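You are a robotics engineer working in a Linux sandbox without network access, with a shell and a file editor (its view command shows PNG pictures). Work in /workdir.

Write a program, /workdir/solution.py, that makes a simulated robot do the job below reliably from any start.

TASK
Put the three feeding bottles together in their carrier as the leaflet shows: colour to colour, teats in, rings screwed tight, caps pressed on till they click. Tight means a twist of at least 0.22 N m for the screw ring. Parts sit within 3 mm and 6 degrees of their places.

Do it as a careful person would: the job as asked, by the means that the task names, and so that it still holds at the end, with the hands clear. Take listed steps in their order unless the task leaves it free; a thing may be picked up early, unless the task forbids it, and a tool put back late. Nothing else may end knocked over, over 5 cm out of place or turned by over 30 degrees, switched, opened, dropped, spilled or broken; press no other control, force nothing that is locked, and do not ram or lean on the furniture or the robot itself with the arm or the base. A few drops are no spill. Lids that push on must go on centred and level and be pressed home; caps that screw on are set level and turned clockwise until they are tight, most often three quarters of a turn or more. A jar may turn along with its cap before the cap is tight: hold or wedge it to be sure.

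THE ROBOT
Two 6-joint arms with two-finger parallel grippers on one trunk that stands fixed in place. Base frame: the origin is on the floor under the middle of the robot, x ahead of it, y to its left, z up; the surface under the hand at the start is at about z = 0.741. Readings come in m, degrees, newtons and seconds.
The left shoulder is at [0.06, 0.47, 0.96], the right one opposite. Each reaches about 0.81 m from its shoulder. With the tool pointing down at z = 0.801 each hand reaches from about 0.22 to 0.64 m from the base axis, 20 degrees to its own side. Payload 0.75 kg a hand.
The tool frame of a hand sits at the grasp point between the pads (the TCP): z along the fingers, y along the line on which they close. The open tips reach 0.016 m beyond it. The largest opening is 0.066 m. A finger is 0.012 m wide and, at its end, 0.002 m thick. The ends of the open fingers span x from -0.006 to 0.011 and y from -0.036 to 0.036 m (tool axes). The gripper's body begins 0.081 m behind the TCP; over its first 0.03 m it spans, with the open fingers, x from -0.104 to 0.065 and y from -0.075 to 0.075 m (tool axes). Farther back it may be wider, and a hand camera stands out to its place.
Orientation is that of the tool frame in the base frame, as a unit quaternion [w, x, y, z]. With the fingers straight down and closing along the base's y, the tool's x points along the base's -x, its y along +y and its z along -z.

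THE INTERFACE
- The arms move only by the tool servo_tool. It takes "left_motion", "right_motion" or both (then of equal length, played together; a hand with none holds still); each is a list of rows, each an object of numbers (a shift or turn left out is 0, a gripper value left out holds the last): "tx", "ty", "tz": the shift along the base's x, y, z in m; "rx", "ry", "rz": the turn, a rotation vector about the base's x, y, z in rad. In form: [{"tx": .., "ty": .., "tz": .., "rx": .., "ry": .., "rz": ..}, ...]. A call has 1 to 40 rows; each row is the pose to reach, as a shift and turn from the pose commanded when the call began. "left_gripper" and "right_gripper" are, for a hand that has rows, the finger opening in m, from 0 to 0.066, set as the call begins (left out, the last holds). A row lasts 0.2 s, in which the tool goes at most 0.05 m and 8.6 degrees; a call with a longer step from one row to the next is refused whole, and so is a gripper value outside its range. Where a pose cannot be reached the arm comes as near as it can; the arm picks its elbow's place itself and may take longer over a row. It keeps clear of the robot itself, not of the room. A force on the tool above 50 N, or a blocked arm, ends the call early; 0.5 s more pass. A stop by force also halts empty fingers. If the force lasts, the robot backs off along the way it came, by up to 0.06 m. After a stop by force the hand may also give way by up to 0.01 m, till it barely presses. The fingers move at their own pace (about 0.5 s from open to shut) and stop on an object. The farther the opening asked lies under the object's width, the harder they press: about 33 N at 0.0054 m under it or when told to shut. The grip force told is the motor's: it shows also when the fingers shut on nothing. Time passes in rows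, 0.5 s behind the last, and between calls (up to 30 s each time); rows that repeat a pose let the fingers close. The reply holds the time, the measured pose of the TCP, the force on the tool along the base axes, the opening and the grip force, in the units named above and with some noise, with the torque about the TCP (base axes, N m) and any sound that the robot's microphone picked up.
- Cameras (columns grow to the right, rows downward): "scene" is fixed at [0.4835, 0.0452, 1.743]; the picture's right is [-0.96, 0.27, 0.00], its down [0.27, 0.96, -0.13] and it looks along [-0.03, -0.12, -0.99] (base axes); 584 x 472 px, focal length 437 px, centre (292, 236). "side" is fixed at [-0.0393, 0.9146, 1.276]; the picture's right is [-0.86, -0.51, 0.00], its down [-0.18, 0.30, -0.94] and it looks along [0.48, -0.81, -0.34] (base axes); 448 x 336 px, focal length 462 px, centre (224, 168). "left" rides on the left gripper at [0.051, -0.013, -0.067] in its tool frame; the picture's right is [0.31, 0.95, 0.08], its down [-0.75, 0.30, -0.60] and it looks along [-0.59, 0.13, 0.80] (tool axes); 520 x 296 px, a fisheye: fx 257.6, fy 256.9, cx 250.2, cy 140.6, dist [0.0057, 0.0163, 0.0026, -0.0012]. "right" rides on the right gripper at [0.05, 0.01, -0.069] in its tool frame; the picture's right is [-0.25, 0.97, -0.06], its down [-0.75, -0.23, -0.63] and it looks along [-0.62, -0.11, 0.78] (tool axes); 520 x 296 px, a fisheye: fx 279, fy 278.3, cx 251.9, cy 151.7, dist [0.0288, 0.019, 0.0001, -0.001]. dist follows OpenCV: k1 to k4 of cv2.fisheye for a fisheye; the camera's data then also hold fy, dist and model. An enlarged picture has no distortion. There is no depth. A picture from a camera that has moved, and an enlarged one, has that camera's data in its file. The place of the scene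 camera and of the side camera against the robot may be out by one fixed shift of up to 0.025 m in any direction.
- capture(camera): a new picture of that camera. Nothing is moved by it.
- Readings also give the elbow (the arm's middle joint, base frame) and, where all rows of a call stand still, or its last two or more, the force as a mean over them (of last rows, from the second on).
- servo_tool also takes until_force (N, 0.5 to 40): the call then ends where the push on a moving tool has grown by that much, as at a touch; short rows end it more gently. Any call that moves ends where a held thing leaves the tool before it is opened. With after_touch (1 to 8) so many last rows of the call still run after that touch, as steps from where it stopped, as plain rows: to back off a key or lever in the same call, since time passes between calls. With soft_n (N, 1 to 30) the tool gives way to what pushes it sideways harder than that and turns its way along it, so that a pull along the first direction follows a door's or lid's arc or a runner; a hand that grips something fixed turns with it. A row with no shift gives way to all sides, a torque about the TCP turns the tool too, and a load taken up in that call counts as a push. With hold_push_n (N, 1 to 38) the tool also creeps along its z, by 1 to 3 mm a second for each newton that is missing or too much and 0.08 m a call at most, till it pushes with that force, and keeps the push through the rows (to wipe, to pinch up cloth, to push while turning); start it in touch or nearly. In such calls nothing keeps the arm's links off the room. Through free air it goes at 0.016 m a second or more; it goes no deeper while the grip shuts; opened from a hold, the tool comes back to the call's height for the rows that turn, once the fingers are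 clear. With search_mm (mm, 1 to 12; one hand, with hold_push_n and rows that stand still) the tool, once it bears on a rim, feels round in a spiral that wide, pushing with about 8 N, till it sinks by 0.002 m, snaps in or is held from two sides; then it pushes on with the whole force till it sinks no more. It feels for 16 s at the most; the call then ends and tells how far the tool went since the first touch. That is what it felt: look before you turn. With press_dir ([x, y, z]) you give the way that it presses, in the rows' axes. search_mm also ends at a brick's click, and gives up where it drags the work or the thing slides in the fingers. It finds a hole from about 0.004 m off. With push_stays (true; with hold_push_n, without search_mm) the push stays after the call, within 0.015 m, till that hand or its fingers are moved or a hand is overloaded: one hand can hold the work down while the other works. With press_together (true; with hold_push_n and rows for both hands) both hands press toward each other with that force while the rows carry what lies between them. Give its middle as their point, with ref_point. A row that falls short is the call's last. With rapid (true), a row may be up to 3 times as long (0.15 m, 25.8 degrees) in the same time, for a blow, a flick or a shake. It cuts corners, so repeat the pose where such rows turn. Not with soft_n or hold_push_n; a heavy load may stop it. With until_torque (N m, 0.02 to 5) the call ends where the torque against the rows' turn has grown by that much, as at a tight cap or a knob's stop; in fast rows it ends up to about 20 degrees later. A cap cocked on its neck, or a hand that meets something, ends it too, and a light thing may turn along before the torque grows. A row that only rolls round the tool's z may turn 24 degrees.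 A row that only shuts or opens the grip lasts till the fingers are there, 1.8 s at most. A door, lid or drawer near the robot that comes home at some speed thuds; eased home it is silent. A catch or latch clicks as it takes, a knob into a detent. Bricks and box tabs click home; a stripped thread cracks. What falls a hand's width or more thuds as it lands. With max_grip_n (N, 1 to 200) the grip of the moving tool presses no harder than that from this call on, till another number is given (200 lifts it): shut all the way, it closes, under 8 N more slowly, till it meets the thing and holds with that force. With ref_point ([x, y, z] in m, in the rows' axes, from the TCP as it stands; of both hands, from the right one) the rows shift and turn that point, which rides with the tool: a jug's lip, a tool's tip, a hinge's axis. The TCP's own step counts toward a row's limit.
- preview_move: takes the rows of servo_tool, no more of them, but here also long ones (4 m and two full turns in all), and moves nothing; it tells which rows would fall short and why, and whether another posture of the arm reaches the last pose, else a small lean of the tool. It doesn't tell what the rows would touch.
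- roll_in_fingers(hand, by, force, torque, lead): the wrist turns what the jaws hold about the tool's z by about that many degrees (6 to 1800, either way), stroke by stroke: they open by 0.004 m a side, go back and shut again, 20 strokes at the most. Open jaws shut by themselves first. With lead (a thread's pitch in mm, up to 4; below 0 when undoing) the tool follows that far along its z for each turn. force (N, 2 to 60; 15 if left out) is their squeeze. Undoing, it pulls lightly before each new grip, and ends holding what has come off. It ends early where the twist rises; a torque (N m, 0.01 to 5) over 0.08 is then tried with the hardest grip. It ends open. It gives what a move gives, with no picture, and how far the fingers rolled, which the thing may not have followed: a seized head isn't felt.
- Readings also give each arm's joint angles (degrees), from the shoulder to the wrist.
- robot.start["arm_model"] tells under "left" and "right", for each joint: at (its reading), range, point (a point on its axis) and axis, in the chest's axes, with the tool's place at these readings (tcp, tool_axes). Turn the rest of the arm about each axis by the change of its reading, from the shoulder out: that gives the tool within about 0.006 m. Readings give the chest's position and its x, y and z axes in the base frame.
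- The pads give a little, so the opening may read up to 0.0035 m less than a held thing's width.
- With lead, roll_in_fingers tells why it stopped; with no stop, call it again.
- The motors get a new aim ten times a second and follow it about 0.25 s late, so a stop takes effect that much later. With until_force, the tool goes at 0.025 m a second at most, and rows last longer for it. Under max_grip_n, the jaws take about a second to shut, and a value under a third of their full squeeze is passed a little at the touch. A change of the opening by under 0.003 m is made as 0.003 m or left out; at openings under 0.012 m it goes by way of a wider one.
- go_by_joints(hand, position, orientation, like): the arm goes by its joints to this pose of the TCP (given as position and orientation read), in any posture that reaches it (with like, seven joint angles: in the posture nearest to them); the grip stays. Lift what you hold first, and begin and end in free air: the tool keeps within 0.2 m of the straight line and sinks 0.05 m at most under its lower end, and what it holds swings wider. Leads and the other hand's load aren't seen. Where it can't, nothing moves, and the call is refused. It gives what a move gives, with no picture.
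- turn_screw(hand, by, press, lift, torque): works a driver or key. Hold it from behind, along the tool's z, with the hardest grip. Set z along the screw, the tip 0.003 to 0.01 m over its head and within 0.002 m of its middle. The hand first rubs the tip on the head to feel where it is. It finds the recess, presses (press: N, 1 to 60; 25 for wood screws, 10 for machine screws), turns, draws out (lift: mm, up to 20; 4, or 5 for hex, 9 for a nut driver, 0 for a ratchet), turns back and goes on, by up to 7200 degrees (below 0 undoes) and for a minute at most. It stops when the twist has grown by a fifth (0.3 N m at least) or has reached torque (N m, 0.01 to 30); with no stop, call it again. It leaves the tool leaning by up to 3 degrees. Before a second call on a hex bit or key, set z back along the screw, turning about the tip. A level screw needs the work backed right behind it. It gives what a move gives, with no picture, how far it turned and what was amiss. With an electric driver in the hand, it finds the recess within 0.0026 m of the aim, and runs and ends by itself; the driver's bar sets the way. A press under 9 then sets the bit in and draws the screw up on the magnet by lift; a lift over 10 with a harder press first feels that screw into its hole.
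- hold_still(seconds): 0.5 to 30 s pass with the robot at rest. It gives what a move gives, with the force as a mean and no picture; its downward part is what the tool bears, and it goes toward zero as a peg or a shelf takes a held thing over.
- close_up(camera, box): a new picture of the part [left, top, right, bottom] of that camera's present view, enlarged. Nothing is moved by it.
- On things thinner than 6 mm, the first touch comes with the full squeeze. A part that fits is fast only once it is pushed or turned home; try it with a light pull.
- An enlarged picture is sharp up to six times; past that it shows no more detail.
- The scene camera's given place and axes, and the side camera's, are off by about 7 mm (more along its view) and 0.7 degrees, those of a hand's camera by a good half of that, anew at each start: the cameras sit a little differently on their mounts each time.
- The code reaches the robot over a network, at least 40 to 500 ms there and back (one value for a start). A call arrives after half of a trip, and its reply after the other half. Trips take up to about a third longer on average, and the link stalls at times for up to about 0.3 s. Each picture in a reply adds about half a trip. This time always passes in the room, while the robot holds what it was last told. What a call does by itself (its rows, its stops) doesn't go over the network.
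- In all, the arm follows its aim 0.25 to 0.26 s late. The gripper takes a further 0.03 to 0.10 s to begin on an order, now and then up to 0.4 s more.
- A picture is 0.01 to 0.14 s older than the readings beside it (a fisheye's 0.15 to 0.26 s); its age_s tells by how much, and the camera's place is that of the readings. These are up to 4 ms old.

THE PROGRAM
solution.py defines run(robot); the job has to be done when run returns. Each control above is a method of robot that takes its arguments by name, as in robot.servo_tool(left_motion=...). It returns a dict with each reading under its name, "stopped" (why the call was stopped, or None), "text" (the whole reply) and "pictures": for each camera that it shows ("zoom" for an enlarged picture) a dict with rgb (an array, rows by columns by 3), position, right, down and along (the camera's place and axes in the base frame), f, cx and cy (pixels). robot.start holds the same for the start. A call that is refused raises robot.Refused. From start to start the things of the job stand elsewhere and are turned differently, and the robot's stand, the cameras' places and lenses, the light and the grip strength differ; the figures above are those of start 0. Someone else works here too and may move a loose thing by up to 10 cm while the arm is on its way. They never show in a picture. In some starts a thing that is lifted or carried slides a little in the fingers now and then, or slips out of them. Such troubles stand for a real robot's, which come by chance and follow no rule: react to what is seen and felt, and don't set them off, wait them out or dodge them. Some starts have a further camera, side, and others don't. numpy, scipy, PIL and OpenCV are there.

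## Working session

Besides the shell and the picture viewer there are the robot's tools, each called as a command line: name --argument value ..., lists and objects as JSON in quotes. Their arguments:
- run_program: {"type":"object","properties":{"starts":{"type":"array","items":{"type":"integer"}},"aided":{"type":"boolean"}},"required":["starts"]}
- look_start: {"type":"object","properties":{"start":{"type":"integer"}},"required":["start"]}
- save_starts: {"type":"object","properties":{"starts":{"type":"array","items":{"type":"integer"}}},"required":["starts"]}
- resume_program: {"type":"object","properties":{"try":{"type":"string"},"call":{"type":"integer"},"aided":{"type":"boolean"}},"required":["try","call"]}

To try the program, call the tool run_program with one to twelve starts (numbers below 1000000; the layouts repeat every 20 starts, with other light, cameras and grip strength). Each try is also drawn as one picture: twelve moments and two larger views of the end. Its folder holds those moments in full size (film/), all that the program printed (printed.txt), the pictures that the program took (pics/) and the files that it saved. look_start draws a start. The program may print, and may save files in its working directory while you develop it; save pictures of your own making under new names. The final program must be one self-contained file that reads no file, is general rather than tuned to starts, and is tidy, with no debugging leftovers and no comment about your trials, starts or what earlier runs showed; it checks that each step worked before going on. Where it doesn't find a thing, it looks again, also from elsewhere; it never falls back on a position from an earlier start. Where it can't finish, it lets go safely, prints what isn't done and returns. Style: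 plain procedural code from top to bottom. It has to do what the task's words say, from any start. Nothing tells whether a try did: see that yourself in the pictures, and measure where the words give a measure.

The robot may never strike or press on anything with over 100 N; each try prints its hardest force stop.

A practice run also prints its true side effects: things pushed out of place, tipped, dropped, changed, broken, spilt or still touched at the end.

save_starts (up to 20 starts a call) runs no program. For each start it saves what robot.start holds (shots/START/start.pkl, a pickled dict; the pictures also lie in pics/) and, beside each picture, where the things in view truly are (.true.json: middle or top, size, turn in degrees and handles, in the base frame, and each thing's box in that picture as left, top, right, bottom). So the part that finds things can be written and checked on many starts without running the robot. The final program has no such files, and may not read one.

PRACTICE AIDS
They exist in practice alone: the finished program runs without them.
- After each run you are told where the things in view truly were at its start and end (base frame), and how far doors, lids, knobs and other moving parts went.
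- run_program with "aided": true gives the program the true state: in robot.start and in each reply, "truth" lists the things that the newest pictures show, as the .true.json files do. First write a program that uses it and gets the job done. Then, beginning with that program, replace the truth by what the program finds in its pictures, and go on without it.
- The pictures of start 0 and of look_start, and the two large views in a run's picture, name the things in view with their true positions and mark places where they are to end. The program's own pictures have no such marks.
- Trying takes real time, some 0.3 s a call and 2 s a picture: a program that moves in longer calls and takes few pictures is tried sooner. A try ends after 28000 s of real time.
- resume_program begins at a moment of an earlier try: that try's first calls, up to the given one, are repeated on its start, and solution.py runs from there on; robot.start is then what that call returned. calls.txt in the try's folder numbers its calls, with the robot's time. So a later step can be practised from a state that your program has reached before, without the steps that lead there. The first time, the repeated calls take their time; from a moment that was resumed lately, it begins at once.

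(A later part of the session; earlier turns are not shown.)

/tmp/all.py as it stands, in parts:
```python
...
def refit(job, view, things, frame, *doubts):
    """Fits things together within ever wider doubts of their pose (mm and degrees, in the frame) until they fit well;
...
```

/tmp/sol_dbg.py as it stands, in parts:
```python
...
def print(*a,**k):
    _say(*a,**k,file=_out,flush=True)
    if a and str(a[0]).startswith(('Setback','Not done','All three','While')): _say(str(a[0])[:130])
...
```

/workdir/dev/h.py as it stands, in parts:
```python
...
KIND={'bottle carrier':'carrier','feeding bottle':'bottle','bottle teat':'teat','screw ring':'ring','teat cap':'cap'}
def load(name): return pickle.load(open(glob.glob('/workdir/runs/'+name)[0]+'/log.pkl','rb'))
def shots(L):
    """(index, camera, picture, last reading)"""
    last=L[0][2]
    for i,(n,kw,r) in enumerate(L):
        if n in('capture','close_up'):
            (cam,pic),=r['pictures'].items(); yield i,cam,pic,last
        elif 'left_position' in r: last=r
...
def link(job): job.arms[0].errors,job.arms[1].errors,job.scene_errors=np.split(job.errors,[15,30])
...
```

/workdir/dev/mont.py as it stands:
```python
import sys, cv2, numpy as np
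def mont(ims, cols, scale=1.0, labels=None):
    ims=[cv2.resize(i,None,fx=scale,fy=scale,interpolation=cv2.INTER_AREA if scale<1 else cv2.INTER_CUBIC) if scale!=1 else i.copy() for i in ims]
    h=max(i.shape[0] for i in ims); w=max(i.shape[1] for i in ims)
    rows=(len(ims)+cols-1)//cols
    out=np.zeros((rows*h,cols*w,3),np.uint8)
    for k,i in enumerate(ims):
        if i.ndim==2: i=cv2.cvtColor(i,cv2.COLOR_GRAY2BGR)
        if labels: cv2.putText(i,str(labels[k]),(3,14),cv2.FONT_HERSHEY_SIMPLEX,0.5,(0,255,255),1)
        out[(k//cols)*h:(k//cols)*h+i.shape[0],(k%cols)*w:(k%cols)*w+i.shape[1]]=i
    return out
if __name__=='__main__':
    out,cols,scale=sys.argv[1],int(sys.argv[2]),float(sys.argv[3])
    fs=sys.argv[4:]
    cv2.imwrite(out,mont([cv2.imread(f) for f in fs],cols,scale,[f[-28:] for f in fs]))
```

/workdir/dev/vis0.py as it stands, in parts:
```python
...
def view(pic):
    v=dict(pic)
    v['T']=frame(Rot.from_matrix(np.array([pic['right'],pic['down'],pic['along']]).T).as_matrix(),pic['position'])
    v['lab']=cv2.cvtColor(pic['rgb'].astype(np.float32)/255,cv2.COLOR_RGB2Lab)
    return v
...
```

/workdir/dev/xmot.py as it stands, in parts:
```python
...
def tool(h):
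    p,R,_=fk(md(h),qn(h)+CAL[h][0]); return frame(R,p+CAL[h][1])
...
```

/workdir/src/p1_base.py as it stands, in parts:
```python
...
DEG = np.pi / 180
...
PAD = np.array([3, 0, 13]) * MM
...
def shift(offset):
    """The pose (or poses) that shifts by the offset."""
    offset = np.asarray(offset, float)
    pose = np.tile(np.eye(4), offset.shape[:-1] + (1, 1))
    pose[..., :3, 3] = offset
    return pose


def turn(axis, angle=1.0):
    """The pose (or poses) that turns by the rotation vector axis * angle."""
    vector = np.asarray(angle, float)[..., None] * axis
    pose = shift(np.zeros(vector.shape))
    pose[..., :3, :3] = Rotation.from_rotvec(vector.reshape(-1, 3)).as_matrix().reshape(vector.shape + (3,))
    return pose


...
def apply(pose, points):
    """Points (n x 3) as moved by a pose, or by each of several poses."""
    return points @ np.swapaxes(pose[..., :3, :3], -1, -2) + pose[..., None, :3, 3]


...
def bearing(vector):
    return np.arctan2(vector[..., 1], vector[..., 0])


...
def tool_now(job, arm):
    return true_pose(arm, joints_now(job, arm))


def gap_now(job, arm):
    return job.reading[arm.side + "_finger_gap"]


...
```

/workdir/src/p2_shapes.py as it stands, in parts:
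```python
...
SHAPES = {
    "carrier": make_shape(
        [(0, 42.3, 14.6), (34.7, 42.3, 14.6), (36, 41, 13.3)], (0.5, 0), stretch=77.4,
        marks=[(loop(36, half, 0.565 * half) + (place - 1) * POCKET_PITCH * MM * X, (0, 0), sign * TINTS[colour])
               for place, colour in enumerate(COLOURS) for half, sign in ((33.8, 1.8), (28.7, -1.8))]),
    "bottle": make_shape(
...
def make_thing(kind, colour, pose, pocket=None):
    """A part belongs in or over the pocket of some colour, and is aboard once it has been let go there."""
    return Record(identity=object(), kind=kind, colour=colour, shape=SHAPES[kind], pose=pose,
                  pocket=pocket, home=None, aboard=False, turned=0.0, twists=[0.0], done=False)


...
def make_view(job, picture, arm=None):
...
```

View /workdir/v/a.png

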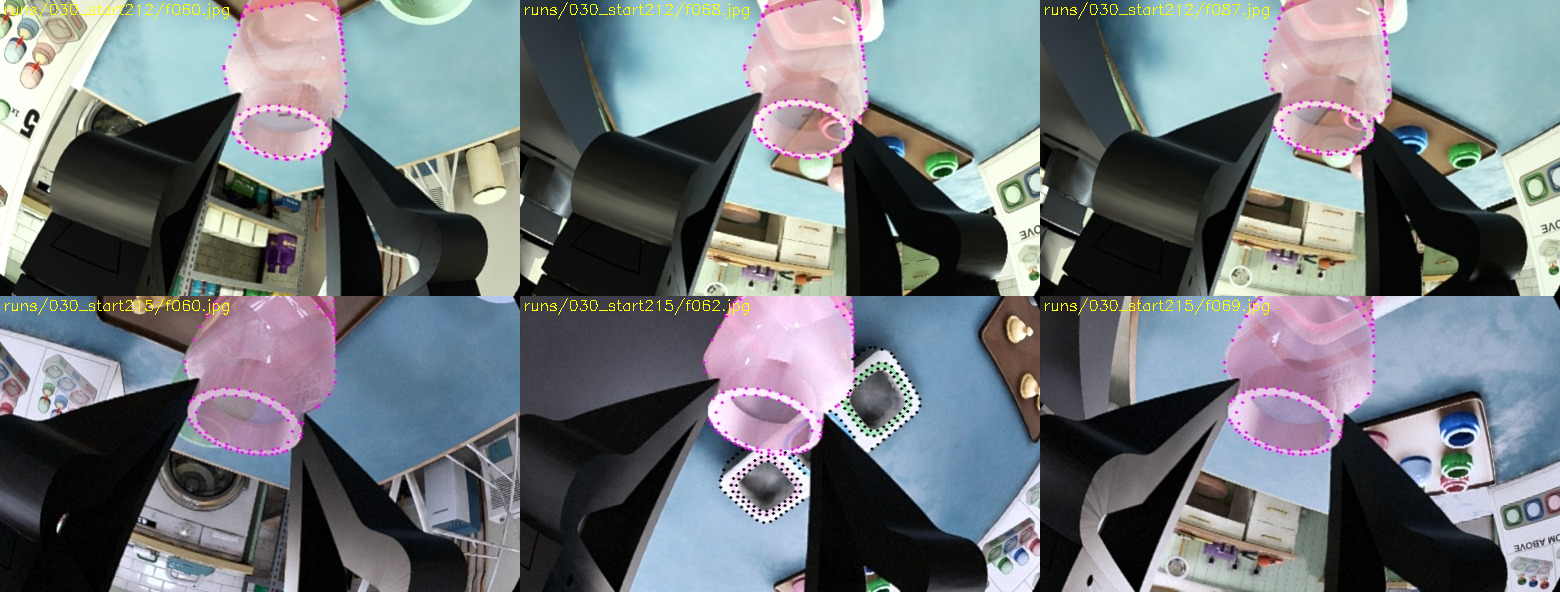

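```bash
cd /workdir && cat > dev/yw.py <<'EOF'
from h import *
import re
def dataset():
    out=[]
    for d in sorted(glob.glob('/workdir/runs/0[23][07]_*')):
        if not os.path.exists(d+'/out.txt') or '020_' in d: continue
        ns=sorted({int(m[1]) for m in re.finditer(r'#(\d+) fit held bottle.*tilt [01]/',open(d+'/out.txt').read())})
        if not ns: continue
        L=pickle.load(open(d+'/log.pkl','rb')); job,mp=pickle.load(open(sorted(glob.glob(d+'/job*.pkl'))[0],'rb')); link(job)
        for t in job.things: t.shape=SHAPES[t.kind]
        S={i:(cam,pic,last) for i,cam,pic,last in shots(L)}; k,b,dz=mp; job.things=[]; job.overview=None; job.table=None
        for n in ns[:7]:
            cam,pic,last=S[n]; job.reading=last; arm=job.arms[cam=='right']; tool=tool_now(job,arm)
            best=None
            for x in L[n][2]['truth']:
                if x['name']=='feeding bottle':
                    c=(x['centre'][0]+1j*x['centre'][1])*k+b; P=shift([c.real,c.imag,x['centre'][2]+dz-0.0485*job.size])@turn(Z,x['yaw']*DEG+np.angle(k))
                    if norm(P[:3,3]+0.1*Z-tool[:3,3])<0.03: best=P
            if best is None: continue
            col=re.findall(r'==== (\w+) bottle call (\d+)',open(d+'/out.txt').read()); col=[c for c,m in col if int(m)<n][-1]
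            out.append((d[-12:],n,job,arm,pic,last,best,col))
        for a in job.arms: a.last_view=None
    return out
if __name__=='__main__':
    pickle.dump(dataset(),open('/tmp/yw.pkl','wb'))
EOF
cd dev && python3 yw.py && cat > /tmp/t.py <<'EOF'
import sys; sys.path.insert(0,'/workdir/dev')
from h import *
DS=pickle.load(open('/tmp/yw.pkl','rb')); rows=[]
for name,n,job,arm,pic,last,P,col in DS:
    job.reading=last; view=make_view(job,pic,arm); tool=tool_now(job,arm); t=make_thing('bottle',col,P); job.things=[t]
    hold=inv(tool)@P; ang=np.arctan2(hold[0,2],hold[2,2]); fr=tool@shift(PAD)@turn(Y,ang); res=[]
    for doubt in (2,5,10):
        for y0 in(-6,6):
            t.pose=P@turn(Z,y0*DEG); s=refit(job,view,[t],fr,[1.5,0.7,1.5,2,5,doubt]); res.append(bearing((inv(P)@t.pose)[:3,0])/DEG)
    azim=bearing((inv(P)@view.pose)[:3,3])/DEG%90
    rows.append(((ang/DEG)%360-180,name,n,azim,np.array(res),s))
last=None
for r in sorted(rows,key=lambda r:r[0]):
    if (r[1],round(r[0]/4))!=last: print('%3.0f %s %3d az %2.0f'%r[:4],r[4].round(1),'%.2f'%r[5])
    last=r[1],round(r[0]/4)
EOF
python3 /tmp/t.py
```

```text
-17 030_start210 116 az 53 [-4.4  5.1 -0.9  2.1 -8.7  4.7] 0.73
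 -1 027_start106  96 az 79 [-2.8  3.5 -0.1  1.6  0.8  1. ] 0.78
 -0 027_start107 113 az 63 [-4.3  5.5 -1.7  5.4 -8.   4.6] 0.76
 -0 030_start210  87 az 51 [-4.9  4.  -1.5  2.3 -4.9  3. ] 0.73
 -0 027_start106  89 az 78 [-2.8  3.1  0.   1.2  0.3  0.8] 0.87
 -0 027_start107  98 az 60 [-4.   5.7 -0.2  5.8  0.3  3.7] 0.65
 -0 030_start213 110 az 42 [-3.2  3.  -1.4  6.6 -1.1 -0. ] 0.77
 -0 027_start106  91 az 77 [-3.4  3.1 -1.3  0.6 -0.4  0.2] 0.81
 -0 030_start210  69 az 51 [-5.1  4.  -0.7  0.9  0.1  2.9] 0.75
 -0 027_start107  96 az 62 [-3.8  5.2 -1.1  4.1 -0.   3.8] 0.81
 -0 030_start213 102 az 43 [-2.7  2.9 -1.3  0.3 -0.4 -0.1] 0.82
 -0 030_start218  60 az 86 [-3.1  3.5 -1.2  2.  -0.2  0.2] 0.88
 -0 030_start213 133 az 58 [-2.6  2.1 -1.  -0.1 -0.7 -0.5] 0.87
 -0 027_start104  89 az 38 [-3.2  3.4 -0.8  0.8 -0.3  0.2] 0.72
 -0 027_start105 110 az 69 [-3.5  4.5 -0.5  1.1  0.1  0.6] 0.64
 -0 030_start209  67 az 12 [-3.8  3.9 -1.7  5.  -1.3  0.8] 0.75
  0 030_start213 121 az 41 [-4.7  4.1 -2.2  1.6 -7.1  1.1] 0.77
  0 027_start105 108 az 68 [-3.3  3.2 -0.6  0.8 -0.1  0.4] 0.82
  0 030_start209  62 az 13 [-3.2  4.5  0.6  2.   0.6  5. ] 0.74
  0 030_start210  76 az 51 [-5.1  5.9 -4.2  4.1  0.8 12.2] 0.58
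  0 027_start105 115 az 69 [-4.4  3.5 -1.9  1.  -2.3  0.8] 0.58
  0 030_start209  77 az 12 [-4.7  4.1 -0.8  2.1  0.1  1. ] 0.79
  0 030_start218  62 az 86 [-3.2  4.6 -0.6  2.8 -0.1  0.5] 0.67
  5 030_start214 107 az 19 [-3.5  3.6 -3.   0.6 -2.4  0. ] 0.74
  7 030_start218  98 az 68 [-4.7  5.1 -2.   5.9 -2.4  3. ] 0.61
  8 027_start107  66 az 14 [-5.8  5.2 -1.7  3.1 -1.4  0.9] 0.83
  8 030_start218  91 az 69 [-5.   5.5 -2.8  4.1  0.4  5.4] 0.72
  8 027_start107  84 az 14 [-4.8  5.6 -0.7  4.7  2.5  3.4] 0.76
  8 030_start209  91 az 87 [-3.2  3.6 -1.7  0.8 -0.6  2.5] 0.70
  8 030_start214  91 az 21 [-2.8  2.8 -0.7  0.9 -0.4  0.6] 0.89
  8 030_start218  93 az 70 [-4.6  5.8  0.1  5.2  0.9  4.6] 0.67
  8 030_start217  88 az 30 [-3.2  3.7 -0.8  1.4 -0.4  0.6] 0.85
  8 030_start209  89 az 86 [-3.3  3.1 -1.3  0.1 -1.  -0.5] 0.86
  9 027_start106  60 az 45 [-2.5  2.6 -0.7  0.5 -0.3  0.1] 0.85
 15 027_start105  85 az 67 [-4.9  3.8 -3.2 -0.4 -1.8 -1.2] 0.68
 16 030_start213  81 az 85 [-3.7  3.  -1.1  0.  -0.6 -0.4] 0.75
 16 027_start105  76 az 66 [-4.2  3.8 -1.7  0.9 -0.7 -0.2] 0.80
 16 030_start213  90 az 84 [-3.6  2.5 -1.3  0.5 -0.9  0. ] 0.71
 17 027_start105  78 az 66 [-4.8  4.9 -1.3  0.5 -1.8  3.6] 0.67
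 19 030_start211 176 az 81 [-4.9  5.2 -2.   2.  -0.4 13.8] 0.62
 22 030_start212  68 az 66 [-4.5  3.1 -3.1 -0.4 -3.  -1.5] 0.80
 22 030_start215  69 az 42 [-4.3  5.  -1.7  2.4 -0.9  0.1] 0.77
 22 030_start210 136 az 20 [-5.5  5.  -2.1  3.7 -2.9  0.9] 0.80
 22 030_start217  60 az 87 [-5.   4.9 -2.5  2.5 -0.2  0.8] 0.80
 23 030_start219  77 az 26 [-4.4  4.1 -1.3  1.1 -0.5  0.5] 0.75
 23 030_start217  76 az 87 [-5.4  5.2 -2.6  2.  -1.6 -0.5] 0.81
 23 030_start219  86 az 26 [-4.6  4.  -2.1  1.2 -1.   0.4] 0.80
 23 027_start104  60 az 22 [-4.5  5.   0.2  3.7  1.4  3.5] 0.73
 23 030_start210 128 az 21 [-5.1  5.2 -4.9  2.  -3.7  2.1] 0.82
 23 030_start219 105 az 15 [ -5.5   5.1 -10.2   3.4  -2.6   0.2] 0.71
 23 030_start211  74 az  3 [-4.6  5.9 -1.6  5.3  0.6  3.1] 0.74
 23 030_start215  60 az 35 [-4.8  4.7 -0.6  2.4 -0.7  1.7] 0.83
 23 030_start219  70 az 37 [-5.6  4.7 -1.6  2.6  0.1  2. ] 0.78
 23 030_start212  60 az 71 [-4.2  2.9 -2.2  0.4 -2.1  0. ] 0.79
 23 030_start217  62 az 86 [-4.9  4.8 -2.3  1.5 -0.8  0.4] 0.84
 23 030_start214  60 az  4 [-3.1  3.3 -0.9  0.9 -0.1  0.5] 0.76
 23 030_start211 196 az 84 [-4.8  5.  -2.4  3.3 -1.8  2.1] 0.74
 23 030_start214  67 az  4 [-3.3  3.2 -1.3  0.5 -0.9  0.1] 0.75
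 23 030_start211  86 az  0 [-4.8  5.  -1.9  2.7 -1.1  1.6] 0.81
 24 027_start104  77 az 20 [-4.9  4.8 -1.8  3.   0.   1. ] 0.70
 24 030_start219 110 az 14 [-4.9  4.9 -9.9  0.5 -1.9 -0.3] 0.72
 24 030_start214  79 az  3 [-3.3  3.4 -1.2  0.4 -0.6 -0. ] 0.79
 24 027_start104  68 az 21 [-4.6  4.8 -1.7  3.2 -0.4  2.4] 0.81
 24 030_start214  62 az  3 [-3.4  3.3 -1.3  0.6 -0.8 -0.4] 0.74
 24 030_start219 118 az 14 [-5.2  4.9 -3.1  1.6 -2.5  0.9] 0.71
 24 030_start211 214 az 85 [-4.6  5.4 -2.4  2.8  0.1  1.7] 0.78
 25 030_start212  87 az 62 [-4.5  3.9 -2.4 -0.  -1.8 -1.1] 0.76
 25 030_start215  83 az 42 [-4.5  4.7 -2.3  2.5 -1.2  0.1] 0.80
 26 030_start212  92 az 62 [-4.2  3.7 -2.1  0.2 -1.9 -0.8] 0.79
 27 030_start212 100 az 59 [-4.4  4.  -2.2  0.6 -1.4 -0.4] 0.71
 28 030_start215  98 az 46 [-4.8  4.8 -2.   1.9 -1.   0.6] 0.75
 30 030_start212 122 az 58 [-4.2  3.9 -2.6 -0.1 -1.8 -1.1] 0.78
 31 030_start215 132 az 46 [-4.8  4.8 -2.1  2.3 -0.5  0.8] 0.72
 35 027_start108  90 az 48 [-6.2  6.  -7.1  5.6 -7.9  5.1] 0.69
```

```bash
cd /workdir && cat > dev/hold.py <<'EOF'
from h import *
run,side,kind,a,b=sys.argv[1:6]; L=load(run); d=glob.glob('/workdir/runs/'+run)[0]
job,(k,b0,dz)=pickle.load(open(sorted(glob.glob(d+'/job*.pkl'))[0],'rb')); link(job); arm=job.arms[side=='right']; last=None
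for i,(n,kw,r) in enumerate(L):
    if 'left_position' in r: job.reading=r
    if int(a)<=i<=int(b):
        tool=tool_now(job,arm); T=[x for x in r.get('truth') or [] if KIND.get(x['name'])==kind]
        def mine(x): c=(x['centre'][0]+1j*x['centre'][1])*k+b0; return np.array([c.real,c.imag,x['centre'][2]+dz])
        s=''
        if T:
            x=min(T,key=lambda x:norm(mine(x)-tool[:3,3])); s='in tool %s tilt %s yaw-hand %.0f'%((apply(inv(tool),mine(x)[None])[0]*1000).round(1),x['tilt'],(x['yaw']-bearing(tool[:3,1])/DEG)%360)
        print(i,n[:5],len(kw.get(side+'_motion',[])),(tool[:3,3]*1000).round(),'g%.1f'%(gap_now(job,arm)*1000),s)
EOF
python3 dev/hold.py 030_start212 left bottle 57 101 | grep -v 'g[0-9.]* $' | awk 'NR<30'; python3 - <<'EOF'
import pickle
L=pickle.load(open('/workdir/runs/030_start212/log.pkl','rb')); print(L[68][2]['truth'][:3])
EOF
```

```text
57 servo 7 [573. 354. 100.] g60.3 in tool [18.4 -0.2 47.9] tilt 0 yaw-hand 30
58 servo 1 [574. 354. 100.] g36.5 in tool [18.8 -0.3 48. ] tilt 0 yaw-hand 30
59 servo 6 [572. 355. 127.] g36.5 in tool [18.4 -0.3 47.7] tilt 0 yaw-hand 30
60 captu 0 [572. 355. 127.] g36.5 in tool [18.4 -0.3 47.7] tilt 0 yaw-hand 30
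61 servo 30 [306.  96. 159.] g36.2 in tool [17.7  0.7 47.4] tilt 18 yaw-hand 34
62 captu 0 [306.  96. 159.] g36.2 in tool [17.7  0.7 47.4] tilt 18 yaw-hand 34
63 servo 11 [372. -40. 166.] g36.2 in tool [17.4 -0.1 48. ] tilt 0 yaw-hand 34
64 servo 5 [372. -40. 154.] g36.2 in tool [17.7 -0.1 47.4] tilt 0 yaw-hand 35
65 servo 1 [372. -40. 149.] g36.2 in tool [17.6  0.1 47.5] tilt 0 yaw-hand 35
66 servo 1 [372. -40. 144.] g36.2 in tool [16.8 -0.4 48.1] tilt 0 yaw-hand 35
67 servo 1 [371. -40. 142.] g36.2 in tool [16.9 -0.4 48. ] tilt 0 yaw-hand 35
68 captu 0 [371. -40. 142.] g36.2 in tool [16.9 -0.4 48. ] tilt 0 yaw-hand 35
69 servo 1 [371. -39. 136.] g36.2 in tool [17.5 -0.  48.3] tilt 0 yaw-hand 35
70 servo 1 [371. -39. 131.] g36.2 in tool [17.4  0.  48. ] tilt 0 yaw-hand 35
71 servo 1 [371. -40. 127.] g36.2 in tool [17.2  0.3 48.3] tilt 0 yaw-hand 35
72 servo 1 [371. -40. 126.] g36.2 in tool [18.5  0.3 46.8] tilt 1 yaw-hand 35
73 servo 1 [372. -42. 126.] g36.2 in tool [19.6 -0.1 46.3] tilt 2 yaw-hand 35
74 servo 5 [372. -42. 126.] g36.2 in tool [19.7 -0.  47.3] tilt 2 yaw-hand 36
75 servo 1 [372. -43. 126.] g36.2 in tool [20.6 -0.4 46.7] tilt 3 yaw-hand 36
76 servo 1 [371. -43. 126.] g36.2 in tool [20.6 -0.2 46.7] tilt 3 yaw-hand 35
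77 captu 0 [371. -43. 126.] g36.2 in tool [20.6 -0.2 46.7] tilt 3 yaw-hand 35
78 servo 9 [369. -40. 159.] g36.2 in tool [20.1  0.2 46.9] tilt 3 yaw-hand 35
79 servo 11 [310.  83. 199.] g36.2 in tool [20.8 -0.1 46.1] tilt 39 yaw-hand 29
80 captu 0 [310.  83. 199.] g36.2 in tool [20.8 -0.1 46.1] tilt 39 yaw-hand 29
81 servo 12 [369. -38. 161.] g36.0 in tool [20.7  0.  46.6] tilt 0 yaw-hand 39
82 servo 1 [371. -39. 157.] g36.0 in tool [21.  -0.1 46.2] tilt 0 yaw-hand 39
83 servo 1 [371. -39. 150.] g36.0 in tool [20.6 -0.3 47.1] tilt 0 yaw-hand 39
84 servo 1 [372. -40. 147.] g36.0 in tool [20.2 -0.2 46.6] tilt 0 yaw-hand 39
85 servo 1 [373. -41. 143.] g36.0 in tool [20.9 -0.5 46.7] tilt 0 yaw-hand 40
[{'name': 'bottle carrier', 'centre': [0.323, 0.017, 0.752], 'size': [0.226, 0.081, 0.034], 'yaw': 130.0, 'tilt': 0, 'foot_top_z': [0.735, 0.769]}, {'name': 'feeding bottle', 'centre': [0.369, -0.041, 0.826], 'size': [0.049, 0.049, 0.091], 'yaw': 45.0, 'tilt': 0, 'foot_top_z': [0.78, 0.872]}, {'name': 'bottle teat', 'centre': [0.422, 0.221, 0.759], 'size': [0.037, 0.036, 0.039], 'yaw': -142.0, 'tilt': 0, 'foot_top_z': [0.739, 0.778]}]
```

```bash
cd /workdir && head -12 runs/030_start213/out.txt | cut -c1-260; echo; grep -A26 -m1 '==== pink cap' runs/030_start214/out.txt | cut -c1-150
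```

```text
   ring 0.93#1 0.83#0 0.79#2 next 0.00   carrier 0.91#0 next 0.00    #6 fit carrier sup 0.91 share 1.00 d[-0. -0.  0.  0.  0. -0.] 
   ring 0.91#1 0.85#0 0.83#2 next 0.00   teat 0.97#2 0.95#1 0.93#0 next 0.00   bottle 0.83#2 0.81#0 0.81#1 next 0.00   cap  next 0.27 missing [('cap', 'pink'), ('cap', 'blue'), ('cap', 'green')]
   cap  next 0.28 missing [('cap', 'pink'), ('cap', 'blue'), ('cap', 'green')]
   cap  next 0.24 missing [('cap', 'pink'), ('cap', 'blue'), ('cap', 'green')]
<0.84>[4/4 16][6/6 2][6/6 2][7/7 1][7/7 1][4/4 0][7/7 1][8/8 0]<0.75>[3/3 11]<0.78>[2/2 4][6/6 5][5/5 0][4/4 1][2/2 0][4/4 0][4/4 0]
size 1.0608 [-0.8  0.3 -0.5  2.4  0.7  2.2  0.9 -0.6 -9.7] [-0.5  0.  -0.1  1.8 -0.7  2.5 -0.6 -1.4 -8.8]
map residual 0.8
==== pink bottle call 52 t 129
   slide [-170.2   21.8] 45 work 0.88 overlap [ 0.  0.  0.  5. 10. 14. 16. 19. 19.  5.  0.  0.]
   grasp left cost 0.48 tilt 23 strain 0.00 crowd 0.00 [-38.  48.  71. -21.  43.  43.]
    #55 fit carrier sup 0.84 share 0.83 d[-0.7  0.2  0.   0.   0.  -0.4] E[-1.   0.2 -0.2] tilt 0/0 yaw -0
      [57]  off[-0.3 -0.7  0.3 -0.2 -0.3  0.2] F[-5.  4.  2.] T-0.08 g44.9

==== pink cap call 430 t 748
   grasp right cost 0.03 tilt 8 strain 0.00 crowd 0.00 [ 16.  24. 118.  -6.  30.  13.]
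    #433 fit cap sup 0.80 share 1.00 d[-0.  -0.2  0.   0.   0.  -0. ] E[ 0.4 -1.  -0. ] tilt 0/0
      [435]  off[ 1.7  0.6  0.8  0.2 -0.5  0.2] F[-4. -2.  2.] T-0.05 g65.8
      gap 41.1 force 11
    #438 fit held cap sup 0.77 share 0.91 d[0.  0.2 0.7 0.8 2.5 0.1] E[-0.2 -0.2  0.7] tilt 0/3
   place cost 0.02 [57. 32. 78. -8. 59. 24.]
    #440 fit held cap sup 0.70 share 0.94 d[ 0.  -0.1  0.   0.3  1.9  0.1] E[-1.  -0.2  0.8] tilt 3/1
    #440 fit ring+ sup 0.71 share 0.57 d[-0.6  0.7  0.2 -0.1 -0.2 -0. ] E[-0.4 -0.5 -0.3] tilt 0/0
 (-0.7 0.9 9.8|2) (-0.8 0.6 6.8|3) (-0.5 1.1 1.5|3) (-0.7 0.3 -0.0|2)
    #446 fit held cap sup 0.64 share 0.97 d[-2.2  0.4  0.9 -0.3 -0.8 -0. ] E[-2.2 -1.2  1.9] tilt 5/1
    #446 fit ring+ sup 0.89 share 0.25 d[-0.1 -0.3 -0.   0.1 -0.  -0. ] E[ 0.1 -0.4 -0.4] tilt 0/0
 (-3.1 -0.5 17.8|2) (-1.9 -0.1 13.6|2) (-0.6 -0.2 8.6|4) (0.9 0.8 6.4|7) (1.6 1.9 4.9|10) (2.0 1.4 3.2|9)
    #452 fit held cap sup 0.68 share 0.99 d[-0.1  0.   0.8  0.2  2.9 -0. ] E[-3.1 -1.5  1.3] tilt 8/1
      down [ 0.3 -1.8  3.2] lean 1.0
   place cost 0.00 [ 57.  30.  82. -11.  53.  26.]
    #455 fit held cap sup 0.61 share 0.96 d[ 0.2 -0.1 -0.4  0.8  9.2  0. ] E[-1.4 -0.2  2.3] tilt 8/9
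    #455 fit ring+ sup 0.78 share 0.52 d[ 0.2  0.3 -0.1 -0.1  0.1 -0. ] E[-0.5 -0.4 -0.4] tilt 0/0
 (-0.4 -2.3 8.0|1) (0.7 -1.3 3.8|2) (1.5 0.4 1.6|2) (1.3 -0.2 0.2|2)
    #461 fit held cap sup 0.57 share 0.96 d[-0.4  0.1 -0.1  0.3  0.5  0. ] E[-2.6 -0.9  1.1] tilt 2/1
    #461 fit held cap sup 0.57 share 0.96 d[-0.4  0.1 -0.2  0.6  1.2  0. ] E[-2.5 -0.9  1.1] tilt 2/1
    #461 fit ring+ sup 0.87 share 0.37 d[-0.1 -0.2 -0.2  0.   0.   0. ] E[-0.2 -0.3 -0.6] tilt 0/0
 (0.5 -0.5 17.3|2) (-0.1 -0.2 11.6|2) (-0.0 -0.1 7.8|4) (0.7 1.2 7.0|8) (0.7 2.1 6.4|9)
    #466 fit held cap sup 0.62 share 0.96 d[-0.5  0.  -0.2  0.2  4.6  0. ] E[-2.5 -0.5  1.5] tilt 2/4
      down [ 1.6 -0.3  5.6] lean 4.3
   place cost 0.01 [ 61.  25.  96. -29.  36.  43.]
    #469 fit held cap sup 0.58 share 0.95 d[ 0.2 -0.   0.1  0.3 -0.3 -0. ] E[-1.7 -1.2  1.8] tilt 3/1
```

```bash
cd /workdir && grep -A62 -m1 '==== pink cap' runs/030_start218/out.txt | cut -c1-170
```

```text
==== pink cap call 507 t 949
   grasp right cost 0.60 tilt 29 strain 0.05 crowd 0.06 [26. 54. 64. -9. 34. 19.]
    #509 fit cap sup 0.54 share 1.00 d[ 2.7 -1.9  0.   0.   0.  -0. ] E[ 1.4 -0.8  0.4] tilt 0/0
      [511]  off[ 0.9  0.7  1.1 -0.1 -0.2  0.4] F[-8. -4.  2.] T0.05 g66.0
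      gap 47.8 force 12
    #514 fit held cap sup 0.66 share 1.00 d[ 0.  -1.4  1.4 -0.6 -2.8  0. ] E[ 1.2 -0.9  0.7] tilt 0/3
   place cost 0.03 [63. 38. 71. -1. 44.  8.]
    #516 fit held cap sup 0.82 share 1.00 d[ 0.1 -0.3 -0.1 -0.2 -0.  -0. ] E[1.2 0.1 0.7] tilt 3/0
    #516 fit ring+ sup 0.69 share 0.60 d[-2.3  0.7  0.8 -0.2 -0.6 -0. ] E[1.4 1.2 0.1] tilt 0/0
 (1.8 0.3 8.9|2) (1.0 -0.4 3.9|2) (-1.1 -0.8 -0.1|2)
    #521 fit held cap sup 0.83 share 1.00 d[-0.4  0.2  0.1  0.1  1.2 -0. ] E[1.1 0.1 1.1] tilt 3/1
    #521 fit ring+ sup 0.77 share 0.46 d[-0.3  0.1 -0.1 -0.  -0.  -0. ] E[ 1.6  1.4 -0. ] tilt 0/0
 (-1.9 -1.5 17.1|2) (-1.7 -1.2 10.8|0) (-1.2 0.1 6.9|2) (-0.3 1.1 2.9|3) (0.7 2.1 2.1|4)      [526] stopped: ; heard: snap
 (2.7 1.5 1.1|8)
    #527 fit held cap sup 0.76 share 1.00 d[-0.2  0.   0.   0.2 -0.2 -0. ] E[1.4 0.8 1.1] tilt 2/0
      down [-2.2  2.   0.1] lean 0.3
    #532 fit cap sup 0.76 share 1.00 d[-1.5 -1.6 -0.3 -0.4  0.6  0. ] E[ 0.3 -0.2  1.7] tilt 0/1
      miss [ 2.2 -1.1 -0.3] lean 0.7
    #535 fit carrier+ sup 0.42 share 0.33 d[ 1.2 -0.8  0.   0.   0.   0.5] E[-1.9 -2.3 -0.6] tilt 0/0 yaw 1
    #535 fit carrier+ sup 0.48 share 0.34 d[-1.  -0.3  0.   0.   0.  -0.3] E[-0.8 -0.4 -0.6] tilt 0/0 yaw 0
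    #535 fit cap+ sup 0.67 share 1.00 d[ 1.1  0.2 -1.   0.1  0.1 -0. ] E[-0.5 -0.5  1. ] tilt 0/0
 (-2.8 -1.7 11.6|2) (-2.6 -2.2 5.9|2) (-1.5 -0.5 0.9|3)
      [540] push 6 roll -2 off[-0.2 -0.5  0.8 -0.2  0.1  0.1] F[ 2. -4. 13.] T0.00 g13.0
    #544 fit carrier+ sup 0.51 share 0.34 d[-2.3  0.6  0.   0.   0.  -0.7] E[-0.6 -0.2 -0.6] tilt 0/0 yaw 0
    #544 fit carrier+ sup 0.51 share 0.34 d[-2.   0.6  0.   0.   0.  -0.5] E[-0.8 -0.5 -0.6] tilt 0/0 yaw 0
    #544 fit cap sup 0.80 share 1.00 d[-1.4 -1.6 -1.  -0.8 -0.7  0. ] E[ 0.4 -0.3 -0. ] tilt 0/1
      miss [ 2.1 -0.5 -1. ] lean 1.0
==== blue cap call 544 t 1006
   grasp right cost 0.22 tilt 0 strain 0.00 crowd 0.03 [26. 42. 84.  1. 55. 12.]
    #547 fit cap sup 0.81 share 1.00 d[-0.9 -3.   0.   0.   0.   0. ] E[-0.7 -2.3  0.4] tilt 0/0
      [549]  off[-0.8  0.1 -0.6  0.2  0.   0. ] F[2. 1. 2.] T-0.03 g65.5
      gap 49.2 force 13
    #552 fit held cap sup 0.72 share 0.93 d[ 2.1  0.1 -1.8  0.6 -1.7  0. ] E[-1.  -1.6 -1.7] tilt 0/1
   place cost 0.21 [  62.   38.   67.    1.   74. -160.]
Setback: the blue cap has left the fingers
     at call 554
    #559 fit carrier+ sup 0.05 share 0.80 d[-0.8 -8.   0.   0.   0.   2.5] E[ 75.9 -23.1  -0.6] tilt 0/0 yaw -11
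    #559 fit carrier+ sup 0.12 share 0.76 d[ -2.5 -52.1   0.    0.    0.   -8.8] E[34.5 -8.1 -0.6] tilt 0/0 yaw -23
   carrier 0.68#0 next 0.34   cap 0.91#1 0.89#0 next 0.00 missing []
==== blue cap call 559 t 1041
   grasp right cost 0.16 tilt 0 strain 0.00 crowd 0.03 [ 51.  33. 102.   1.  46.  -8.]
    #561 fit cap sup 0.46 share 1.00 d[ 3.3  6.3  0.   0.   0.  -0. ] E[3.6 7.9 0.4] tilt 180/0
      [563]  off[-0.2 -0.5  1.   0.2 -0.2 -0.1] F[1. 2. 2.] T0.07 g66.0
      gap 44.2 force 14
    #566 fit held cap sup 0.31 share 0.88 d[-0.4  0.5  2.3 -0.3  0.3 -0. ] E[2.4 7.8 1.9] tilt 180/0
    #566 fit held cap sup 0.41 share 0.93 d[-2.7  0.7  4.5 -4.9  0.6 -1.5] E[0.6 6.3 4.2] tilt 180/5
   place cost 0.06 [69. 36. 71.  5. 70. 26.]
    #568 fit held cap sup 0.45 share 0.93 d[-0.6  0.1  0.4 -1.6 -0.1  0. ] E[3.4 5.8 5. ] tilt 176/3
    #568 fit held cap sup 0.50 share 0.94 d[-1.5 -0.3  1.3 -4.3 -0.6 -3.9] E[2.5 5.4 5.8] tilt 176/5
    #568 fit carrier+ sup 0.64 share 0.43 d[0.9 0.1 0.  0.  0.  0.6] E[ 0.7 -0.9 -0.6] tilt 0/0 yaw 1
    #568 fit ring+ sup 0.76 share 1.00 d[ 0.   0.3  0.1 -0.3  0.  -0. ] E[ 0.6 -0.9 -0.9] tilt 0/0
 (-1.4 1.3 10.7|0) (-1.5 0.5 7.0|6) (-0.7 1.2 5.9|8) (-0.7 1.2 4.1|10) (-0.7 1.5 3.6|11)
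    #575 fit held cap sup 0.37 share 0.93 d[-0.2  0.5  3.1 -0.9 -1.3  0. ] E[2.5 6.  4.7] tilt 169/4
    #575 fit held cap sup 0.36 share 0.91 d[  1.    0.7   6.7  -1.6 -24.    3.7] E[-0.1  3.3  6.4] tilt 169/25
    #575 fit carrier+ sup 0.65 share 0.39 d[-0.4 -0.2  0.   0.   0.  -0.2] E[ 0.5 -0.4 -0.6] tilt 0/0 yaw 1
    #575 fit ring+ sup 0.57 share 0.28 d[ 0.   0.6  0.  -0.2 -0.   0. ] E[ 0.3 -0.4 -0.8] tilt 0/0
 (-0.5 3.0 23.1|14) (-0.2 4.2 22.9|17) (0.2 4.8 22.7|20)
    #579 fit held cap sup 0.42 share 0.94 d[-1.  -0.1  1.5 -0.8 -1.6  0. ] E[2.3 5.3 7.1] tilt 169/5
    #579 fit held cap sup 0.46 share 0.95 d[-3.7 -0.8  4.7 -3.6 -4.3  1.8] E[0.  2.5 9.9] tilt 169/8
      down [-3.8 -0.5 23.1] lean 3.6
   place cost 0.05 [68. 34. 78.  7. 63. 68.]
    #582 fit held cap sup 0.37 share 0.91 d[ 0.   0.1  0.3 -1.  -0.3  0. ] E[4.9 1.  5.9] tilt 172/4
    #582 fit held cap sup 0.37 share 0.89 d[ 0.6  0.1 -0.9 -2.1  1.   0.1] E[5.9 1.5 4.8] tilt 172/4
```

```bash
cd /workdir && cat dev/rows.py; python3 dev/hold.py 030_start218 right cap 549 556; python3 dev/hold.py 030_start218 right carrier 552 555; grep -B22 -m1 "carrier isn't" runs/030_start209/out.txt | cut -c1-150;  grep -A22 -m1 "carrier isn't" runs/030_start209/out.txt | cut -c1-150
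```

```text
from h import *
L=load(sys.argv[1]); base=int(sys.argv[4]) if len(sys.argv)>4 else 0
for i in range(int(sys.argv[2]),min(int(sys.argv[3]),len(L)+base)):
    n,k,r=L[i-base]
    if n!='servo_tool': continue
    side='left' if 'left_motion' in k else 'right'; M=np.array([list(x.values()) for x in k[side+'_motion']])*np.repeat([1000,57.3],3)
    print(i,side[0],len(M),'last',M[-1].round(),'maxz %.0f'%M[:,2].max(),'pos',(np.array(r[side+'_position'])*1000).round(1),'F',r[side+'_wrist_force'],'T',r[side+'_torque'],'gap',r[side+'_finger_gap'],r[side+'_grip_force'])
549 servo 6 [ 489. -258.   29.] g65.5 in tool [1.  1.8 5.7] tilt 0 yaw-hand 100
550 servo 1 [ 488. -258.   27.] g49.2 in tool [-2.2  1.5  4. ] tilt 0 yaw-hand 104
551 servo 6 [ 487. -258.   56.] g49.2 in tool [-1.9  1.3  3.6] tilt 1 yaw-hand 104
552 captu 0 [ 487. -258.   56.] g49.2 in tool [-1.9  1.3  3.6] tilt 0 yaw-hand 104
553 servo 33 [282. -28. 209.] g0.5 in tool [  42.2 -131.    76.3] tilt 0 yaw-hand 180
554 captu 0 [282. -28. 209.] g0.5 in tool [  42.2 -131.    76.3] tilt 0 yaw-hand 180
555 servo 27 [ 157. -331.  247.] g0.5 in tool [-242.9  -24.7  227.5] tilt 180 yaw-hand 176
556 captu 0 [ 157. -331.  247.] g0.5 in tool [-242.9  -24.7  227.5] tilt 180 yaw-hand 176
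552 captu 0 [ 487. -258.   56.] g49.2 in tool [114.2 287.7  36.2] tilt 0 yaw-hand 148
553 servo 33 [282. -28. 209.] g0.5 in tool [-18.  -75.7 189.3] tilt 0 yaw-hand 314
554 captu 0 [282. -28. 209.] g0.5 in tool [-18.  -75.7 189.3] tilt 0 yaw-hand 314
555 servo 27 [ 157. -331.  247.] g0.5 in tool [-321.5  146.4  232.3] tilt 0 yaw-hand 121
    #237 fit teat+ sup 0.54 share 0.16 d[-1.3 -0.2  0.6 -0.  -0.3 -0. ] E[2.8 0.9 0.1] tilt 0/0
 (0.8 0.2 8.9|2) (-0.1 -0.3 4.1|2) (-0.2 0.1 -0.0|2)
    #242 fit held ring sup 0.75 share 0.80 d[-0.3 -0.   0.1 -0.1 -0.5  0. ] E[1.4 1.  2.2] tilt 1/1
    #242 fit teat+ sup 0.37 share 0.32 d[ 0.7 -0.3  0.1  0.1  0.1  0. ] E[2.1 0.2 0.2] tilt 0/0
 (0.3 0.8 17.0|2) (-0.5 0.0 12.3|2) (-0.7 0.5 6.7|2) (-0.6 0.7 3.3|4) (0.4 0.5 3.3|7) (0.6 0.6 3.3|8)
    #248 fit held ring sup 0.80 share 0.73 d[ 0.3 -0.1  0.  -0.   1.4  0. ] E[0.7 0.8 2.5] tilt 1/1
      down [-0.7  0.3  2.3] lean 0.9
   place cost 0.15 [ 77.  44.  69. -48.  60. 103.]
    #251 fit held ring sup 0.68 share 0.80 d[ 0.   0.   0.   0.2 -0.4  0. ] E[1.5 1.1 3.1] tilt 0/0
    #251 fit carrier+ sup 0.39 share 0.35 d[ 1.6  1.1  0.   0.   0.  -0.1] E[ 3.3 -2.4  0.2] tilt 0/0 yaw -1
    #251 fit carrier+ sup 0.39 share 0.35 d[ 1.6  1.   0.   0.   0.  -0. ] E[ 3.2 -2.4  0.2] tilt 0/0 yaw -1
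    #251 fit teat+ sup 0.03 share 0.13 d[ 0.3 -0.2 -0.   0.   0.  -0. ] E[24.7 73.   0.2] tilt 0/0
Setback: the pink teat isn't where it was
     at call 251
    #258 fit carrier+ sup 0.70 share 0.87 d[-0.2 -4.8  0.   0.   0.   0.3] E[-1.2 -0.8  0.2] tilt 0/0 yaw -0
   ring 0.95#1 0.95#0 next 0.00   cap 0.82#0 0.80#1 0.52#6 next 0.28 missing []
==== pink ring call 258 t 432
    #259 fit held ring sup 0.64 share 0.80 d[-0.4  0.1  0.1  0.1  0.2  0. ] E[-1.   0.7  1.7] tilt 44/44
   place cost 0.20 [ 78.  44.  69. -47.  61. 103.]
    #261 fit held ring sup 0.65 share 0.80 d[ 0.5 -0.1 -0.4 -0.2  4.2 -0. ] E[1.  1.8 2.6] tilt 4/5
    #261 fit carrier+ sup 0.32 share 0.25 d[-1.   1.9  0.   0.   0.   0.6] E[ 0.9 -0.4  0.2] tilt 0/0 yaw 0
    #261 fit carrier+ sup 0.30 share 0.23 d[-0.8 -3.   0.   0.   0.   4.3] E[-3.8  0.9  0.2] tilt 0/0 yaw 4
Setback: the carrier isn't where it was
Setback: the carrier isn't where it was
     at call 261
    #268 fit carrier+ sup 0.70 share 0.87 d[ 1.  -1.9  0.   0.   0.  -0.6] E[-1.2 -0.8  0.2] tilt 0/0 yaw -0
   ring 0.95#1 0.94#0 next 0.00   cap 0.83#0 0.81#1 0.53#2 next 0.28 missing []
==== pink ring call 268 t 448
    #269 fit held ring sup 0.61 share 0.80 d[-0.1 -0.   0.1 -0.1 -1.5  0. ] E[-0.7  0.6  1.4] tilt 48/47
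   place cost 0.20 [ 78.  45.  70. -51.  61. 106.]
      [270] stopped: stopped in row 17 (right hand): the held thing left the tool; the commanded pose is now the measured one; heard: None
Setback: the right arm was stopped: stopped in row 17 (right hand): the held thing left the tool; the commanded pose is now the measured one
     at call 270
    #278 fit carrier+ sup 0.67 share 0.87 d[-0.1  0.5  0.   0.   0.   0.5] E[-0.7  0.1  0.2] tilt 0/0 yaw 0
   ring 0.94#1 0.89#0 next 0.31   cap 0.83#1 0.81#0 0.55#2 next 0.27 missing [('ring', 'pink')]
   ring  next 0.32 missing [('ring', 'pink')]
   ring  next 0.32 missing [('ring', 'pink')]
   ring  next 0.19 missing [('ring', 'pink')]
   ring  next 0.12 missing [('ring', 'pink')]
   ring  next 0.19 missing [('ring', 'pink')]
   ring  next 0.17 missing [('ring', 'pink')]
   ring  next 0.18 missing [('ring', 'pink')]
   ring  next 0.10 missing [('ring', 'pink')]
   ring  next 0.27 missing [('ring', 'pink')]
   ring  next 0.10 missing [('ring', 'pink')]
   ring  next 0.14 missing [('ring', 'pink')]
```

```bash
cd /workdir && ls runs/030_start213/pics | grep -E 'scene|zoom' | grep png | head -5; python3 dev/mont.py v/a.png 4 0.7 runs/030_start213/pics/004_scene.png $(ls runs/030_start213/pics/*zoom.png | head -3)
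```

```text
000_scene.png
004_scene.png
005_zoom.png
006_zoom.png
007_zoom.png
```

View /workdir/v/a.png

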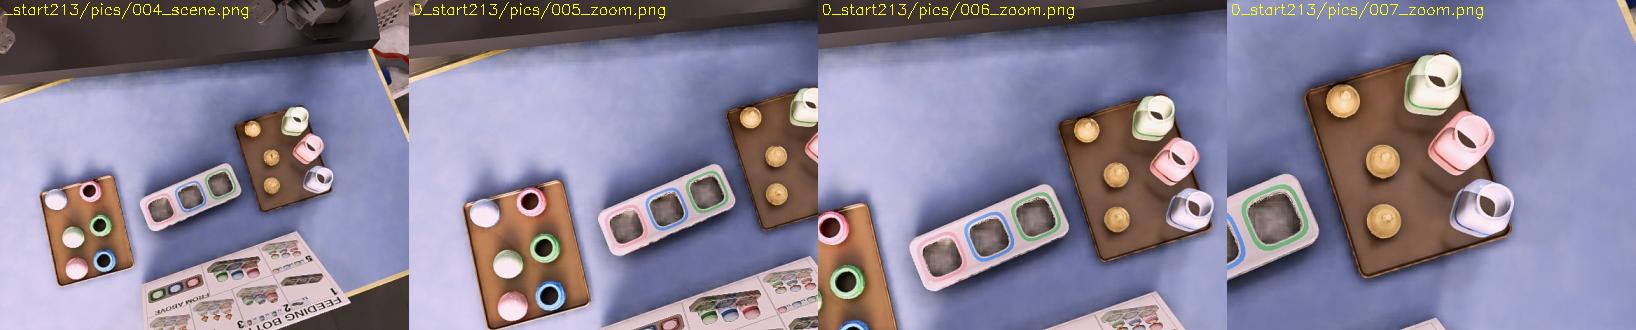

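```bash
cd /workdir && python3 dev/mont.py v/b.png 3 1 runs/030_start209/f237.jpg runs/030_start209/f251.jpg runs/030_start209/f261.jpg runs/030_start214/f446.jpg runs/030_start214/f461.jpg runs/030_start218/f547.jpg; python3 dev/hold.py 030_start209 right ring 248 272 | grep servo | cut -c1-60
```

```text
249 servo 10 [316.  61. 172.] g46.6 in tool [ 8.2 -1.4 17.6]
250 servo 10 [257. 100. 177.] g46.6 in tool [ 8.5 -1.8 18.4]
252 servo 1 [257. 100. 179.] g46.6 in tool [ 9.2 -1.9 18.2] 
253 servo 7 [258.  99. 210.] g46.6 in tool [ 9.6 -1.3 17.7] 
254 servo 21 [ 158. -333.  252.] g46.6 in tool [ 5.7 -1.4 18
260 servo 24 [234.  19. 184.] g46.6 in tool [ 8.1 -2.4 18.4]
262 servo 1 [234.  19. 184.] g46.6 in tool [ 8.3 -2.4 18.4] 
263 servo 7 [235.  18. 223.] g46.6 in tool [ 8.  -1.4 18.2] 
264 servo 23 [ 157. -332.  252.] g46.6 in tool [ 5.9 -1.3 18
270 servo 24 [221. -29. 190.] g0.0 in tool [120.6   6.3 114.
271 servo 1 [221. -29. 190.] g0.0 in tool [119.8   6.3 115.6
272 servo 1 [221. -29. 190.] g20.0 in tool [119.1   6.4 115.
```

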